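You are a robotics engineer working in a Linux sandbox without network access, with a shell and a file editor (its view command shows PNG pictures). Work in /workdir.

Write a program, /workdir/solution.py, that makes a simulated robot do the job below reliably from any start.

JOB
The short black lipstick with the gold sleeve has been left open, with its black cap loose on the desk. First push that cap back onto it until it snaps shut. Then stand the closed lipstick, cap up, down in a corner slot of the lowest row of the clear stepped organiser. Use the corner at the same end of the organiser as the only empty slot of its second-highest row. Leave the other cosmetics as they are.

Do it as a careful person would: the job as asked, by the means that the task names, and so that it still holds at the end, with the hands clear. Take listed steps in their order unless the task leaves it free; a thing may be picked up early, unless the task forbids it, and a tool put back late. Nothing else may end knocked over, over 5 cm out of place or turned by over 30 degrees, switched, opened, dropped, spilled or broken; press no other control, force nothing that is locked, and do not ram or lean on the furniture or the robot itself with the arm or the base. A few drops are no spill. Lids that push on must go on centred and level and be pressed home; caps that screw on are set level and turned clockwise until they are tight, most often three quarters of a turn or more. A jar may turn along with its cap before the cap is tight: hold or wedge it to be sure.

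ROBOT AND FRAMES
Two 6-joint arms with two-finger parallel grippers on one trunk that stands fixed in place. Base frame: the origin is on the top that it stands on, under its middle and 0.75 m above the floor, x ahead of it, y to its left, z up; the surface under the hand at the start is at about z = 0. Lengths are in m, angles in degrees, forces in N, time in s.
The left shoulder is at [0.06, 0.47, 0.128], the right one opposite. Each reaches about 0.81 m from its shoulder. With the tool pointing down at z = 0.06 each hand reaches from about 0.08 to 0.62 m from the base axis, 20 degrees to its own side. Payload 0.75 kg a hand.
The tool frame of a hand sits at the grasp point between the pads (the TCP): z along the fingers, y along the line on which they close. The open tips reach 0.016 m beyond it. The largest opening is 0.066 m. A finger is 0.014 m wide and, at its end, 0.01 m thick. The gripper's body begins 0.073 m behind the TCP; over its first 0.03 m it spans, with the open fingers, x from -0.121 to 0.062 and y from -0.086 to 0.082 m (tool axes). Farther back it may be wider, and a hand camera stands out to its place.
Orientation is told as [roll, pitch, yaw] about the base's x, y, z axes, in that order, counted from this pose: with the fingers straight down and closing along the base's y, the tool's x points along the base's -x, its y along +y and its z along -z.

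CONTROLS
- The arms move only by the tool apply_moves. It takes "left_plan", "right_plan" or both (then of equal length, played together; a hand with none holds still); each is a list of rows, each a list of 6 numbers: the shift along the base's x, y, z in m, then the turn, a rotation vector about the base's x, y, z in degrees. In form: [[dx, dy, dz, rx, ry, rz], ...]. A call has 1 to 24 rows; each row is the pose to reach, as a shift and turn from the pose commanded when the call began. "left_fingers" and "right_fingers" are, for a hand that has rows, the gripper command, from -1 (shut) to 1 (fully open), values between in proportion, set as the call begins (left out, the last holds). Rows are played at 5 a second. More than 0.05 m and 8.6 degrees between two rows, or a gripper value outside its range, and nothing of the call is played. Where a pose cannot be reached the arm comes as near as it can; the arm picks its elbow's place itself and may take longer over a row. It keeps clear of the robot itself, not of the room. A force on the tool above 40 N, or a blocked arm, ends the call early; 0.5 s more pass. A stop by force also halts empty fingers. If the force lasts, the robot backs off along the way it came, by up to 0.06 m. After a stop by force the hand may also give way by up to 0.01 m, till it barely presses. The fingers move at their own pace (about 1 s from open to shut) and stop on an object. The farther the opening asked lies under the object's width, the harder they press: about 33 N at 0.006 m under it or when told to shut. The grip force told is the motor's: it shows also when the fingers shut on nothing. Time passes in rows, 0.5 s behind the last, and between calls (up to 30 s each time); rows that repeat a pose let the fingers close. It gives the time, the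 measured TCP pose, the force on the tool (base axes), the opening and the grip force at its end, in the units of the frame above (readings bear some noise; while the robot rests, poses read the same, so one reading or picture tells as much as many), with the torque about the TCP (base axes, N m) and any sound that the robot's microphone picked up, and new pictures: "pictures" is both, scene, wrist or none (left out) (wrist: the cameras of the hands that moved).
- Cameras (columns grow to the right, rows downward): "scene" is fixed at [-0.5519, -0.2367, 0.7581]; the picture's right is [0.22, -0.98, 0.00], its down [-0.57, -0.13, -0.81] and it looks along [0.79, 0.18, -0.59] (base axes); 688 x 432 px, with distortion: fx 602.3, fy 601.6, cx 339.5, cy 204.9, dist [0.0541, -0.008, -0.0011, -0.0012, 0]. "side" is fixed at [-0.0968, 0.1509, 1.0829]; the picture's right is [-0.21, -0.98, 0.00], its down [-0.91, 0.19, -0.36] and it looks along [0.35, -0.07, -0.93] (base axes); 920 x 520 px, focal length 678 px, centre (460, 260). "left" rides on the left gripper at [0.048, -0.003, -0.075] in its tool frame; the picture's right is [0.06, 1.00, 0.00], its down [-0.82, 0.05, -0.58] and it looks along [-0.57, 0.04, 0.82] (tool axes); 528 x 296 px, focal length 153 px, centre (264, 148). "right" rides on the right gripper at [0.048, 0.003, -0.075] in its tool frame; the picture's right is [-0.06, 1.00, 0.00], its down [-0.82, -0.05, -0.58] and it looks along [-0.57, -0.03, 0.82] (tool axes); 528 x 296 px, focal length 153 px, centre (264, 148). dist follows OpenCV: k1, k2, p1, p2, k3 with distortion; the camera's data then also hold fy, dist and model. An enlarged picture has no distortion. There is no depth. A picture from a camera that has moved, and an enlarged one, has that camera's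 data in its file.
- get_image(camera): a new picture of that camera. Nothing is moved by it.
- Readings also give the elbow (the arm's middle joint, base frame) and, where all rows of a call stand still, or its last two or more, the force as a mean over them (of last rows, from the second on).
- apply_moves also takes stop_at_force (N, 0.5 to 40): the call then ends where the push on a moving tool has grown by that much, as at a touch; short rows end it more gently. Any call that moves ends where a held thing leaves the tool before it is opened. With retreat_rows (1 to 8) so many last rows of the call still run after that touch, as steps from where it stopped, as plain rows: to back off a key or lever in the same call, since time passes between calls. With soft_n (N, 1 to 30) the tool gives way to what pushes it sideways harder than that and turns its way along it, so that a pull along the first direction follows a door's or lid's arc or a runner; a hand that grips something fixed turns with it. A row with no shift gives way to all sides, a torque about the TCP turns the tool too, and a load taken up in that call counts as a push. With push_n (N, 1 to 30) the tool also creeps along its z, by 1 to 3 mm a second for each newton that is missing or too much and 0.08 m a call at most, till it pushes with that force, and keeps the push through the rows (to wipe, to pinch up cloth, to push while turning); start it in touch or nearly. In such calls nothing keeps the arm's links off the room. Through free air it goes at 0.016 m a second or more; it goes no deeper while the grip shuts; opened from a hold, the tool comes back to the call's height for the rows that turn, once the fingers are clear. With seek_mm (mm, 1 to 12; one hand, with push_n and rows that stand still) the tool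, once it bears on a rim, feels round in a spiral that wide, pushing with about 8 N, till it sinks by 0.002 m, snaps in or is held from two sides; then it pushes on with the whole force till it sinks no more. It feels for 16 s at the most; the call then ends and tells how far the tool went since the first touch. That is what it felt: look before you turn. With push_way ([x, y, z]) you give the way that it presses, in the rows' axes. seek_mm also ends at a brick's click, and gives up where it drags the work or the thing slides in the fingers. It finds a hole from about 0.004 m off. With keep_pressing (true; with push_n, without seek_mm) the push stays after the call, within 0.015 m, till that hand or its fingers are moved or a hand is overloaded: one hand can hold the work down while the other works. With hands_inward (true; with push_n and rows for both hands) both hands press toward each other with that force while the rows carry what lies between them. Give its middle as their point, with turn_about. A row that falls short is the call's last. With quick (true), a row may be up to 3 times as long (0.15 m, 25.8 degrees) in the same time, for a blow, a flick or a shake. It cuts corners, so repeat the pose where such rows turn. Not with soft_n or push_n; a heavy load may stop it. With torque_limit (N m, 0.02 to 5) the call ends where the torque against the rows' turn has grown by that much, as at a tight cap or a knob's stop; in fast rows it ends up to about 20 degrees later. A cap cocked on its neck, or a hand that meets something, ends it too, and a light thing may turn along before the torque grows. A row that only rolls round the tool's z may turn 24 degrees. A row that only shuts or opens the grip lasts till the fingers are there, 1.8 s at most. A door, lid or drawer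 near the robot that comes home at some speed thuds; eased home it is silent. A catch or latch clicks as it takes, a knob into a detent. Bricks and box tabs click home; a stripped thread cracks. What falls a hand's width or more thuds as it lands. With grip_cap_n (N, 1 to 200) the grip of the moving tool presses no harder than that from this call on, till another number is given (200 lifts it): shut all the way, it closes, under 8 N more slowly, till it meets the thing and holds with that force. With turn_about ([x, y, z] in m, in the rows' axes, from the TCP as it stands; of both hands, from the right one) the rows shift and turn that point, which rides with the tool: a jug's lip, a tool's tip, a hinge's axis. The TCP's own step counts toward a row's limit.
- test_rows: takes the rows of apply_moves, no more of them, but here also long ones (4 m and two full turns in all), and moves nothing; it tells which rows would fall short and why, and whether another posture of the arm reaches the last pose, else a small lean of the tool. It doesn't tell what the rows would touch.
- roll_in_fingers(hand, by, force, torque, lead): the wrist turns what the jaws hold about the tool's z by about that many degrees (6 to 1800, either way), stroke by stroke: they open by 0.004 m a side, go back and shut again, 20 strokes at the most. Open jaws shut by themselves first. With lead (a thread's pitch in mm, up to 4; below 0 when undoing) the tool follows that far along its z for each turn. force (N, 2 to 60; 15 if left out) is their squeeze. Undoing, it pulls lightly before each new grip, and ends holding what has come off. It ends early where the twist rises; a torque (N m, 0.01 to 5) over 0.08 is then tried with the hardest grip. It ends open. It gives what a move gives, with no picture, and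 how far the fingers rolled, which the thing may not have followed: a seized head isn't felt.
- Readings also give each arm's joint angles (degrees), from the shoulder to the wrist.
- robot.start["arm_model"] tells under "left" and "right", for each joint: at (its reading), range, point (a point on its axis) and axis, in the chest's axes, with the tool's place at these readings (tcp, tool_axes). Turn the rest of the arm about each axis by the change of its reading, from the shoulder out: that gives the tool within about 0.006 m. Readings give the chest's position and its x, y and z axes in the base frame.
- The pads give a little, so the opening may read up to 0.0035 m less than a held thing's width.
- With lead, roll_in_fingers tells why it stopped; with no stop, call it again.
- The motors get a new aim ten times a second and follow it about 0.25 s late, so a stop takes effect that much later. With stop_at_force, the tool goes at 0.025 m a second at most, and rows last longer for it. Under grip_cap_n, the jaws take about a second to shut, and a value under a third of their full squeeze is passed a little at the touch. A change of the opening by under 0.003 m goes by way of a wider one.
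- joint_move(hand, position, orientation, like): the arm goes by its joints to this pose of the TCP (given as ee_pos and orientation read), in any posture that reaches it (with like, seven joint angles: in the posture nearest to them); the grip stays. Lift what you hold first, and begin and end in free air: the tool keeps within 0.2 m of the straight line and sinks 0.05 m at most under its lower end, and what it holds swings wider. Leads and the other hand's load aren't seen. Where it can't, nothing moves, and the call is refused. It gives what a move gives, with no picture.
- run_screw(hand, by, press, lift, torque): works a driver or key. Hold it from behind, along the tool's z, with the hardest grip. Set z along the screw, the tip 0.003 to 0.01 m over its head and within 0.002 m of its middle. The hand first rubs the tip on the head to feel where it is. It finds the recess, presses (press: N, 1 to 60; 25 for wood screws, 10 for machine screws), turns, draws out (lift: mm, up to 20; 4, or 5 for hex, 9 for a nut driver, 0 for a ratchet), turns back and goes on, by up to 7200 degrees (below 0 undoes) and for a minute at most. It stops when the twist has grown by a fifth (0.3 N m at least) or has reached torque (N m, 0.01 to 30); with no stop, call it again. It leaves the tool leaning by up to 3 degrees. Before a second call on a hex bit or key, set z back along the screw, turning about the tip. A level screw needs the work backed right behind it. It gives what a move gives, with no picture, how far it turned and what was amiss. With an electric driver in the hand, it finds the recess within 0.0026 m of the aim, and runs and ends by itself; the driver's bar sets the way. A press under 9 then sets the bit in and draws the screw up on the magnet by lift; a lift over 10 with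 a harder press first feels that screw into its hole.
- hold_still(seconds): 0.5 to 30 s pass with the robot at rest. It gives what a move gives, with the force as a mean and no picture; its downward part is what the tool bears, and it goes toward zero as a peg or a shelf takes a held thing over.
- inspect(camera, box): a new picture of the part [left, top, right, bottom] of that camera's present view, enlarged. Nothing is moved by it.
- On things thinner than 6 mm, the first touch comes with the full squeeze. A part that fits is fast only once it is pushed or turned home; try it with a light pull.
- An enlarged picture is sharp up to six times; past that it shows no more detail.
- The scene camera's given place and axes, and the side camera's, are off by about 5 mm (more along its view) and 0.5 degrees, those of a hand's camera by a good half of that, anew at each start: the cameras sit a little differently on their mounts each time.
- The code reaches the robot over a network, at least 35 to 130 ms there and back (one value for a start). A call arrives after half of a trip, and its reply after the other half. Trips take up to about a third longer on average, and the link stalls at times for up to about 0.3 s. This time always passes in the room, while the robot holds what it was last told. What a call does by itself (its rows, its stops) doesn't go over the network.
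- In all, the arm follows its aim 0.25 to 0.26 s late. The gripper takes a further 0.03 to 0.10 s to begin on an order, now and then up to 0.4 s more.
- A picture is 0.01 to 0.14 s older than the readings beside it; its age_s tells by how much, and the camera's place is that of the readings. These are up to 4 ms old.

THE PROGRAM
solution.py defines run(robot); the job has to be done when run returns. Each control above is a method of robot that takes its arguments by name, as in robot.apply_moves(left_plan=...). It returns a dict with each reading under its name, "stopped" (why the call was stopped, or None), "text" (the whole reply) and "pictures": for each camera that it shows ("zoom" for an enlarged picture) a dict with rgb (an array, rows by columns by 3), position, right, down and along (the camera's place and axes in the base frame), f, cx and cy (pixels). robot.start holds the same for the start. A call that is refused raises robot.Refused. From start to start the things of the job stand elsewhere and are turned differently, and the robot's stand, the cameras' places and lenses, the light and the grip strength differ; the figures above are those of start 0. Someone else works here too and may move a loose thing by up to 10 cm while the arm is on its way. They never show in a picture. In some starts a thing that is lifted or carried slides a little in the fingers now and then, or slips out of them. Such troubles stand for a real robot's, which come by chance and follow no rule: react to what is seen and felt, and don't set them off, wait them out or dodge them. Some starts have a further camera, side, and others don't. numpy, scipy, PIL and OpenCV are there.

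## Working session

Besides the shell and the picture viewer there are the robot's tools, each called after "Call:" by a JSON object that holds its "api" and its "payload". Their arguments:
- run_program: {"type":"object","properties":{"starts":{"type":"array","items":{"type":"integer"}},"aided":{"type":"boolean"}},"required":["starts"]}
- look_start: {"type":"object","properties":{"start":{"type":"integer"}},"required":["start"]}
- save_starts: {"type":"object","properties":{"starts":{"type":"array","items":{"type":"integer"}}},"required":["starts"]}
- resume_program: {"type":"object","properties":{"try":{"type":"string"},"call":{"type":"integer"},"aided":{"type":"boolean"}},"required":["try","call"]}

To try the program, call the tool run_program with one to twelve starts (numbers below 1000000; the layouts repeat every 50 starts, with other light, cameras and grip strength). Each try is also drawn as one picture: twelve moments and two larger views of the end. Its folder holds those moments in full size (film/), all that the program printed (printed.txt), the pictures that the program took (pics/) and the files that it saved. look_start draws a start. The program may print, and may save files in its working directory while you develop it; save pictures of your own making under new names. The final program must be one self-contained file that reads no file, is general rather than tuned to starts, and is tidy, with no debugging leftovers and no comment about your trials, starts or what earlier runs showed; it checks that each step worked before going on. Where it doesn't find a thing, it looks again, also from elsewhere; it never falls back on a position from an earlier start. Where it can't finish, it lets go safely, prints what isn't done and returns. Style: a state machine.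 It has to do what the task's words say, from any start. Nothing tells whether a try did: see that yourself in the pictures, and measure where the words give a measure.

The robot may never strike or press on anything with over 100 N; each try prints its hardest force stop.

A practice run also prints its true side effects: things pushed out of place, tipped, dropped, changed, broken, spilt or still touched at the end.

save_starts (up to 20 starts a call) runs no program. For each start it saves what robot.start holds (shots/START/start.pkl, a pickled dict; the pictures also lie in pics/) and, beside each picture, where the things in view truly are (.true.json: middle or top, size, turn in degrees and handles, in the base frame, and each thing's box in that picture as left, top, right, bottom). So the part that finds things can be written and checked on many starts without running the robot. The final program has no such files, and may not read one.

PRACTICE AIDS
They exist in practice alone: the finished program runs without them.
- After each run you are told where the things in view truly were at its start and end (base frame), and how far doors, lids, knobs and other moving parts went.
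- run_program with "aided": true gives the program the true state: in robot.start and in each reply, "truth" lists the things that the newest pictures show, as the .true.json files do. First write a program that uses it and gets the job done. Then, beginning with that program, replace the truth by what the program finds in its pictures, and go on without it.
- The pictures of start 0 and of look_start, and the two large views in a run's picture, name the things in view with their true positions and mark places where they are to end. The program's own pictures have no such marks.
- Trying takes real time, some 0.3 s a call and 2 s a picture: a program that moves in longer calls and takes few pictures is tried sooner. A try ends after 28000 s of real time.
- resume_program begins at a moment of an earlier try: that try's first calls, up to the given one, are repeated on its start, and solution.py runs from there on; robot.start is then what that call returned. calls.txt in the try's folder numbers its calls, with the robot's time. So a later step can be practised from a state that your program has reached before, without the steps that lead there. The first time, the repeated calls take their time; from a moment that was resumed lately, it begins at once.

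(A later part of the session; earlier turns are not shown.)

```bash
cd /workdir && sed -n 931,1360p solution.py
```

```text
        """Grips a thing on the desk from above."""
        for _ in range(4):
            yaw, lean = self.choose_grip(model, thing, organiser, neighbour)
            first_look = self.way_down(model, thing, yaw, lean)[0]
            self.travel(first_look, TRAVEL_HEIGHT, **self.opened(OPENING))
            expected, thing = thing, self.spot(model, thing, 45 * MM, any_way=True)
            if (angle_between(expected.axis, thing.axis) < 25
                    and self.can_reach(self.way_down(model, thing, yaw, lean), 13 * MM)):
                break
        for above, within in ((model.height - model.grip + 25 * MM, 3 * MM), (0, 1 * MM)):
            self.move(grip_pose(model, thing, yaw, lean, above), step=0.012)
            self.settle(grip_pose(model, thing, yaw, lean, above), within)
            thing = self.spot(model, thing, 12 * MM if thing.stands else 30 * MM)
        held = thing.into(self.pose)
        self.fingers(0)
        self.load, self.origin = model, thing.p * [1, 1, 0]
        self.held = Pose(held.p * [1, 0, 1], aligning(UP, unit(held.axis * [1, 0, 1])))
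        if abs(self.width - 2 * BODY_RADIUS) > 4 * MM:
            self.release()
            raise Setback(f"the fingers missed the {model.name}")

    def release(self):
        self.load = None
        self.fingers(OPENING)

    def rise(self, by):
        """Draws straight up, away from whatever it touches."""
        self.move(self.pose.shifted(by * UP), step=0.008, free=False)
        self.reset_command()


# ---------------------------------------------------------------- the job

HOOK_TILT = 20.0
DESK = np.array([0.2, -0.15, 0.0])  # the middle of the desk in the right hand's reach
REST = Pose(np.array([0.3, -0.42, 0.25]), tool_axes(0))
VANTAGES = [Pose(np.array(place), tool_axes(yaw, -10))
            for place, yaw in (([0.24, -0.18, 0.22], 0), ([0.08, -0.2, 0.2], 0),
                               ([0.14, -0.24, 0.2], 75), ([0.18, -0.12, 0.2], -60))]


class Job:
    """A state machine: each state takes one step, checks it and returns the next state."""

    MOST_STEPS = 100
    MOST_RETRIES = 4  # after setbacks of one kind

    def __init__(self, robot):
        self.robot, self.hand = robot, Hand(robot, "right")
        self.cameras = [name for name in ("scene", "side") if name in robot.start["pictures"]]
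        self.setbacks = Counter()
        self.organiser = self.column = None
        self.model = self.lipstick = self.yaw = self.upright = self.drift = None

    @property
    def snapped(self):
        return self.hand.heard.rfind("snap") > self.hand.heard.rfind("pop")

    def run(self):
        state = self.make_way
        for _ in range(self.MOST_STEPS):
            try:
                state = state()
            except (Setback, self.robot.Refused) as setback:
                print(f"{state.__name__}: {setback}")
                self.setbacks[str(setback)] += 1
                if self.setbacks[str(setback)] > self.MOST_RETRIES:
                    break
                state = self.recover
            if state is None:
                return
        self.give_up()

    # Looking around.

    def views(self):
        """Wide pictures, each with the means to enlarge it: first from here, then from elsewhere.

        When a setback repeats, the round begins farther on, in case one view has misled.
        """
        hand, places = self.hand, [None, REST, *VANTAGES]
        first = max(self.setbacks.values(), default=1) - 1
        for place in places[first:] + places[:first]:
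            if place:
                hand.travel(place, 0.2)
            for name in self.cameras if place is None or place is REST else ():
                view = View(self.robot.get_image(camera=name)["pictures"][name])
                yield view, partial(enlarge, self.robot, name, view)
            yield hand.look(), hand.zoom

    def candidates(self, view, model, lying):
        """A few likely poses in a wide picture, short of the tall things."""
        poses = model.search(view, model.attitudes(Pose(DESK))[lying], 0.3, count=8)
        return [pose for pose in poses if not among_tall_things(self.organiser, pose.p)][:4]

    def find(self, *models):
        """The first of these things that is seen, as (model, pose). After a setback it may lie."""
        for view, zoom in self.views():
            for lying, model in product((False, True) if self.setbacks else (False,), models):
                for guess in self.candidates(view, model, lying):
                    close = zoom([guess.p, guess.at(model.height)], 20 * MM)
                    for place in model.search(close, model.attitudes(guess)[lying], 8 * MM):
                        if fit(close, model, place, slack=3 * MM, tilt=3)[1] > 0.8:
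                            return model, place
        raise Setback(f"the {models[0].name} is nowhere to be seen")

    def bare_spots(self):
        """Places and yaws to set the load down where the desk is bare; last, where it came from."""
        hand = self.hand
        waist = across(hand.joint_points[0])
        spots = sorted((waist + radius * rotation(np.radians(bearing) * UP)[:, 0]
                        for radius in (0.25, 0.28) for bearing in range(60, 101, 8)),
                       key=lambda spot: norm(spot - hand.pose.p))
        patch = np.array(list(product(range(-64, 65, 2), range(-64, 65, 2), [0]))) * MM
        for view, _ in self.views():
            detail = np.abs(blurred(shade(view.grey), 1.5) - blurred(shade(view.grey), 4))
            taken = np.float32((detail > 0.06) | (view.grey < 0.7 * np.median(view.grey)))
            for room, spot in product((65 * MM, 45 * MM), spots):
                around = spot + patch[norm(patch) < room]
                for yaw in hand.yaws(spot, widest=90):
                    pixels = view.project(np.vstack([around, footprint(hand.resting(spot, yaw))]))
                    if view.shows(pixels).all() and sample(taken, pixels).max() < 0.5:
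                        yield spot, yaw
        yield from product([hand.origin], hand.yaws(hand.origin))

    def capping_yaw(self, place):
        """A yaw at which the hand has room to put the cap on a lipstick at that place, or None."""
        hand = self.hand
        held = hand.held if hand.load is CAP else usual_hold(CAP)
        steps = ((0.1, 0), (OPEN_HEIGHT + 15 * MM, HOOK_TILT), (OPEN_HEIGHT, HOOK_TILT),
                 (BASE_HEIGHT, 0))
        for yaw in hand.yaws(place, widest=90):
            poses = [holding(held, place + z * UP, yaw, UP, tilt) for z, tilt in steps]
            if (not among_tall_things(self.organiser, poses[-1].world(HAND_BODY))
                    and hand.can_reach(poses, 18 * MM)):
                return yaw
        return None

    # States: getting ready.

    def make_way(self):
        """Takes the left hand off the working side."""
        left = Arm(self.robot, "left")
        if left.pose.p[1] < 0.3:
            left.travel(Pose(REST.p * [1, -1, 1], REST.R), 0.19)
        self.hand.reset_command()
        return self.choose_slot

    def choose_slot(self):
        """Finds the organiser and reads from its second-highest row which corner is meant."""
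        hand = self.hand
        for view, _ in self.views():
            rough = find_organiser(view, DESK + [0.1, 0, 0], 0.3, range(0, 360, 3))
            for x in (-0.02, 0.01) if rough else ():
                place = rough.world(np.array([x, 0, 0.2]))
                hand.travel(Pose(place, tool_axes(rough.heading, LEAN)), 0.2)
                close = hand.zoom(rough.world(rim_points([-1, ROWS], [0, COLUMNS])), 35 * MM)
                found = find_organiser(close, rough.p, 0.05, rough.heading + np.arange(-9, 10, 3),
                                       (-0.01, 0.0, 0.01), 5, hand.cover(close), least=0.75)
                if found and self.column is None:
                    self.column = corner_column(close, found)
                if found and self.column is not None:
                    self.organiser = found
                    return self.take_stock
        raise Setback("the organiser's empty slot cannot be made out")

    def take_stock(self):
        """Decides from what is in the hand and on the desk what has to be done next."""
        hand = self.hand
        if self.organiser is None:
            return self.choose_slot
        if hand.load is OPEN or hand.load and not hand.holds_well:
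            return self.set_down
        if hand.load is CLOSED:
            return self.carry
        models = (CLOSED, OPEN) if self.snapped else (OPEN, CLOSED)
        self.model, self.lipstick = self.find(OPEN) if hand.load else self.find(*models)
        if self.model is OPEN and self.lipstick.stands:
            self.yaw = self.capping_yaw(self.lipstick.p)
            if self.yaw is not None:
                return self.bring_cap if hand.load else self.take_cap
        return self.set_down if hand.load else self.take_lipstick

    def take_lipstick(self):
        """Grips the lipstick: to go on if it stands capped, else to stand it in a good place."""
        hand = self.hand
        cap = self.find(CAP)[1] if self.model is OPEN else None
        hand.grip(self.model, self.lipstick, self.organiser, cap)
        if hand.load is CLOSED and hand.holds_well:
            return self.press
        hand.rise(30 * MM)
        hand.measure_load()
        return self.set_down

    def set_down(self):
        """Sets the held thing down on a bare part of the desk."""
        hand = self.hand
        for spot, yaw in self.bare_spots():
            if hand.can_reach([hand.resting(spot + z * UP, yaw) for z in (0.08, 0)], 18 * MM):
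                break
        else:
            raise Setback("there is no room on the desk")
        hand.travel(hand.resting(spot + 25 * MM * UP, yaw), 0.08 + hand.load.grip)
        with suppress(Setback):
            hand.measure_load()
        if hand.load:
            hand.move(hand.resting(spot + 12 * MM * UP, yaw), step=0.008, free=False)
            hand.push(-UP, 3, 12)
            hand.release()
            hand.rise(80 * MM)
        return self.take_stock

    # States: capping.

    def take_cap(self):
        """Grips the cap, lifts it and sees how it sits in the fingers."""
        hand = self.hand
        hand.grip(CAP, self.find(CAP)[1], self.organiser, self.lipstick)
        hand.rise(80 * MM)
        hand.measure_load()
        if self.setbacks:
            hand.check_way_up()
        return self.take_stock

    def bring_cap(self):
        """Brings the cap over the lipstick and tilts it; notes how that shifts the readings."""
        hand = self.hand
        hand.travel(look_pose(self.lipstick.at(OPEN_HEIGHT / 2), self.yaw), TRAVEL_HEIGHT)
        hand.measure_load()
        self.lipstick = hand.spot(OPEN, self.lipstick, 45 * MM)
        for x, tilt in ((0, 0), (4, HOOK_TILT)):
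            before = self.lipstick
            self.put_cap(self.mouth(), x, 16, tilt, step=10 * MM)
            self.lipstick = hand.spot(OPEN, self.lipstick, 12 * MM)
        self.drift = (self.lipstick.p - before.p) / HOOK_TILT
        return self.hook

    def mouth(self):
        """The frame at the top of the sleeve, with x toward the hand's camera."""
        up = self.lipstick.axis
        facing = unit(across(tool_axes(self.yaw)[:, 0], up))
        return Pose(self.lipstick.at(OPEN_HEIGHT), np.c_[facing, np.cross(up, facing), up])

    def put_cap(self, mouth, x, z, tilt, **options):
        """Moves the cap's opening to x and z, in mm in that frame."""
        foot = mouth.world(np.array([x, 0, z]) * MM)
        self.hand.move(holding(self.hand.held, foot, self.yaw, mouth.axis, tilt), **options)

    def cap_offset(self):
        """Where the cap's opening is, in mm from the top of the sleeve, by one picture of both."""
        hand = self.hand
        view = hand.zoom([self.lipstick.p, hand.thing.at(10 * MM)], 12 * MM)
        hand.follow_load(view)
        (foot, axes), sideways = self.lipstick, self.mouth().R[:, 1]
        leaning = [Pose(foot, rotation(np.radians(by) * sideways) @ axes) for by in (0, -4, 4)]
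        self.lipstick, share = best_fit(view, OPEN, leaning, hand.cover(view))
        if share < 0.6:
            raise Setback("the lipstick has moved")
        return self.mouth().local(hand.held.out_of(hand.pose_in(view)).p) / MM

    def hook(self):
        """Lowers the tilted cap's low lip in front of the sleeve and draws it back against it."""
        hand = self.hand
        self.put_cap(self.mouth(), 4.5, 4.5, HOOK_TILT, step=4 * MM)
        for _ in range(14):
            miss = [4, 0, 0.7] - self.cap_offset()
            if (np.abs(miss) < [1.5, 0.6, 0.8]).all():
                break
            miss[2] += 1.5 * (abs(miss[1]) > 1.2)
            hand.nudge(hand.thing.p, self.mouth().R @ miss * MM)
        else:
            raise Setback("the cap would not line up with the sleeve")
        self.upright = self.mouth().R
        hand.nudge(hand.thing.p, self.upright[:, 0] * (miss[0] - 6.5) * MM, free=False)
        if self.cap_offset()[0] < -1.2:
            raise Setback("the cap's lip passed over the sleeve")
        return self.slide_on

    def slide_on(self):
        """Rights the cap about its hooked lip and slides it down the sleeve."""
        depth, last_tilt = 0, HOOK_TILT
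        for x, farther, tilt in ((-2.5, 1.3, 20), (-2, 1.5, 13), (-1, 2.2, 6), *[(0, 4, 0)] * 5):
            foot = self.lipstick.p + (tilt - last_tilt) * self.drift
            mouth = Pose(foot + OPEN_HEIGHT * self.upright[:, 2], self.upright)
            self.put_cap(mouth, x, -depth - farther, tilt, step=2 * MM, free=False)
            offset = self.cap_offset()
            if norm(offset[:2]) > 2.5 or offset[0] < -1.2 or last_tilt == 0 and offset[2] > -0.5:
                break
            depth, last_tilt = max(-offset[2], 0.7), tilt
            if depth > 8:
                self.put_cap(self.mouth(), 0, -20, 0, step=2 * MM, free=False)
                return self.press
        raise Setback("the cap did not go over the sleeve")

    def press(self):
        """Presses the cap home, then lifts by it: the lipstick has to come along, fully shut."""
        hand = self.hand
        for force in (12, 20, 28):
            hand.push(-hand.thing.axis, force, 10)
            if self.snapped:
                break
        hand.rise(45 * MM)
        hand.measure_load(CLOSED)
        return self.take_stock

    # States: putting it away.

    def slot(self):
        """The frame on the floor of the chosen slot."""
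        x, y, _ = rim_points(0.5, self.column + 0.5)[0]
        return Pose(self.organiser.world(np.array([x, y, SLOT_FLOOR])), self.organiser.R)

    def over_slot(self, height):
        """The tool's pose with the lipstick over the slot, turned away from the tall things."""
        slot = self.slot()
        yaw = slot.heading + (20 if self.column else -20)
        return holding(self.hand.held, slot.at(height), yaw, slot.axis)

    def slot_view(self, margin):
        """A close picture of the slot's half of the two lowest rows."""
        inward = -3 if self.column else 3
        corner = rim_points([0, 2], [self.column + 0.5, self.column + 0.5 + inward])
        return self.hand.zoom(self.organiser.world(corner), margin)

    def find_slot_again(self):
        """Finds the organiser anew after a longer move, which shifts what the arm reads."""
        view, known = self.slot_view(40 * MM), self.organiser
        found = find_organiser(view, known.p, 18 * MM, known.heading + np.arange(-6, 7, 3),
                               (-0.008, 0.0, 0.008), 5, self.hand.cover(view), 0.4)
        if found is None:
            self.organiser = None
            raise Setback("the organiser is not where it was")
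        self.organiser = found
        return view

    def carry(self):
        """Carries the closed lipstick to above the slot, held so that it arrives upright below."""
        hand = self.hand
        for height in (125 * MM, 65 * MM):
            pose = self.over_slot(height)
            hand.travel(pose, pose.p[2])
            hand.measure_load()
            self.find_slot_again()
        slot, low = self.slot(), hand.solve(self.over_slot(8 * MM))
        hand.move(hand.nudged(low, slot.at(8 * MM), 35 * MM * slot.axis), step=5 * MM)
        return self.lower

    def slot_offset(self):
        """Where the lipstick's foot is from the slot's floor, by one picture of both."""
        hand = self.hand
        view = self.slot_view(18 * MM)
        hand.follow_load(view)
        known = self.organiser
        near = [known, *(known.shifted(known.R @ side * 5 * MM) for side in SIDES)]
        organiser, share = best_fit(view, LOW_RIMS, near, hand.cover(view), tilt=3)
        if share < 0.7:
            raise Setback("the slot is lost from sight")
        self.organiser = organiser
        return self.slot().local(hand.held.out_of(hand.pose_in(view)).p)

    def lower(self):
        """Lowers the lipstick into the slot, centring it on the way, and sets it on the floor."""
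        hand, aimed_at = self.hand, np.inf
        for _ in range(14):
            offset = self.slot_offset()
            height, aside = offset[2], norm(offset[:2])
            if height > max(aimed_at + 7 * MM, 8 * MM):
                break
            landed = height < 1.5 * MM or aimed_at + 1.5 * MM < height < 5 * MM
            if landed and aside < 3.5 * MM:
                return self.let_go
            centred = aside < (1.3 if height > 25 * MM else 2 if height > 8 * MM else 3.5) * MM
            down = min(height + 0.5 * MM, 13 * MM) if centred else 0
            aimed_at = height - down
            step = -self.organiser.R @ np.r_[0.8 * offset[:2], down]
            hand.nudge(hand.thing.p, step, free=height > 35 * MM)
        raise Setback("the lipstick would not go down into the slot")

    def let_go(self):
        """Lets go, draws back and sees that the lipstick stands in the slot."""
        hand = self.hand
        hand.release()
        for lift in (45 * MM, 20 * MM, 20 * MM):
            hand.rise(lift)
            lipstick, share = fit(self.find_slot_again(), CLOSED, self.slot(), slack=4 * MM)
            if share > 0.5 and (np.abs(self.slot().local(lipstick.p)) / MM < [5, 5, 9]).all():
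                return self.finish
        raise Setback("the lipstick does not stand in the slot")

    def finish(self):
        print("Done: the lipstick is capped and stands in the corner slot.")
        with suppress(Setback, self.robot.Refused):
            self.hand.travel(REST, 0.2)

    # States: when something went wrong.

    def recover(self):
        """Draws back and checks what the hand still holds."""
        hand = self.hand
        if hand.pose.p[2] < 0.11:
            hand.rise(50 * MM)
        hand.reset_command()
        if hand.load is None:
            return self.take_stock
        for model in (CLOSED, CAP) if hand.load is CAP else (hand.load,):
            with suppress(Setback):
                hand.measure_load(model)
                return self.take_stock
            if hand.load is None:
                return self.take_stock
        return self.set_down

    def give_up(self):
        """Puts down what the hand holds and takes the hand away."""
        how_far = "capped, but not" if self.snapped else "neither capped nor"
        print(f"Not done: the lipstick is {how_far} in its slot.")
        for _ in range(3):
            with suppress(Setback, self.robot.Refused):
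                self.hand.rise(30 * MM)
                if self.hand.load:
                    self.set_down()
                self.hand.travel(REST, 0.2)
                return


def run(robot):
    Job(robot).run()
```

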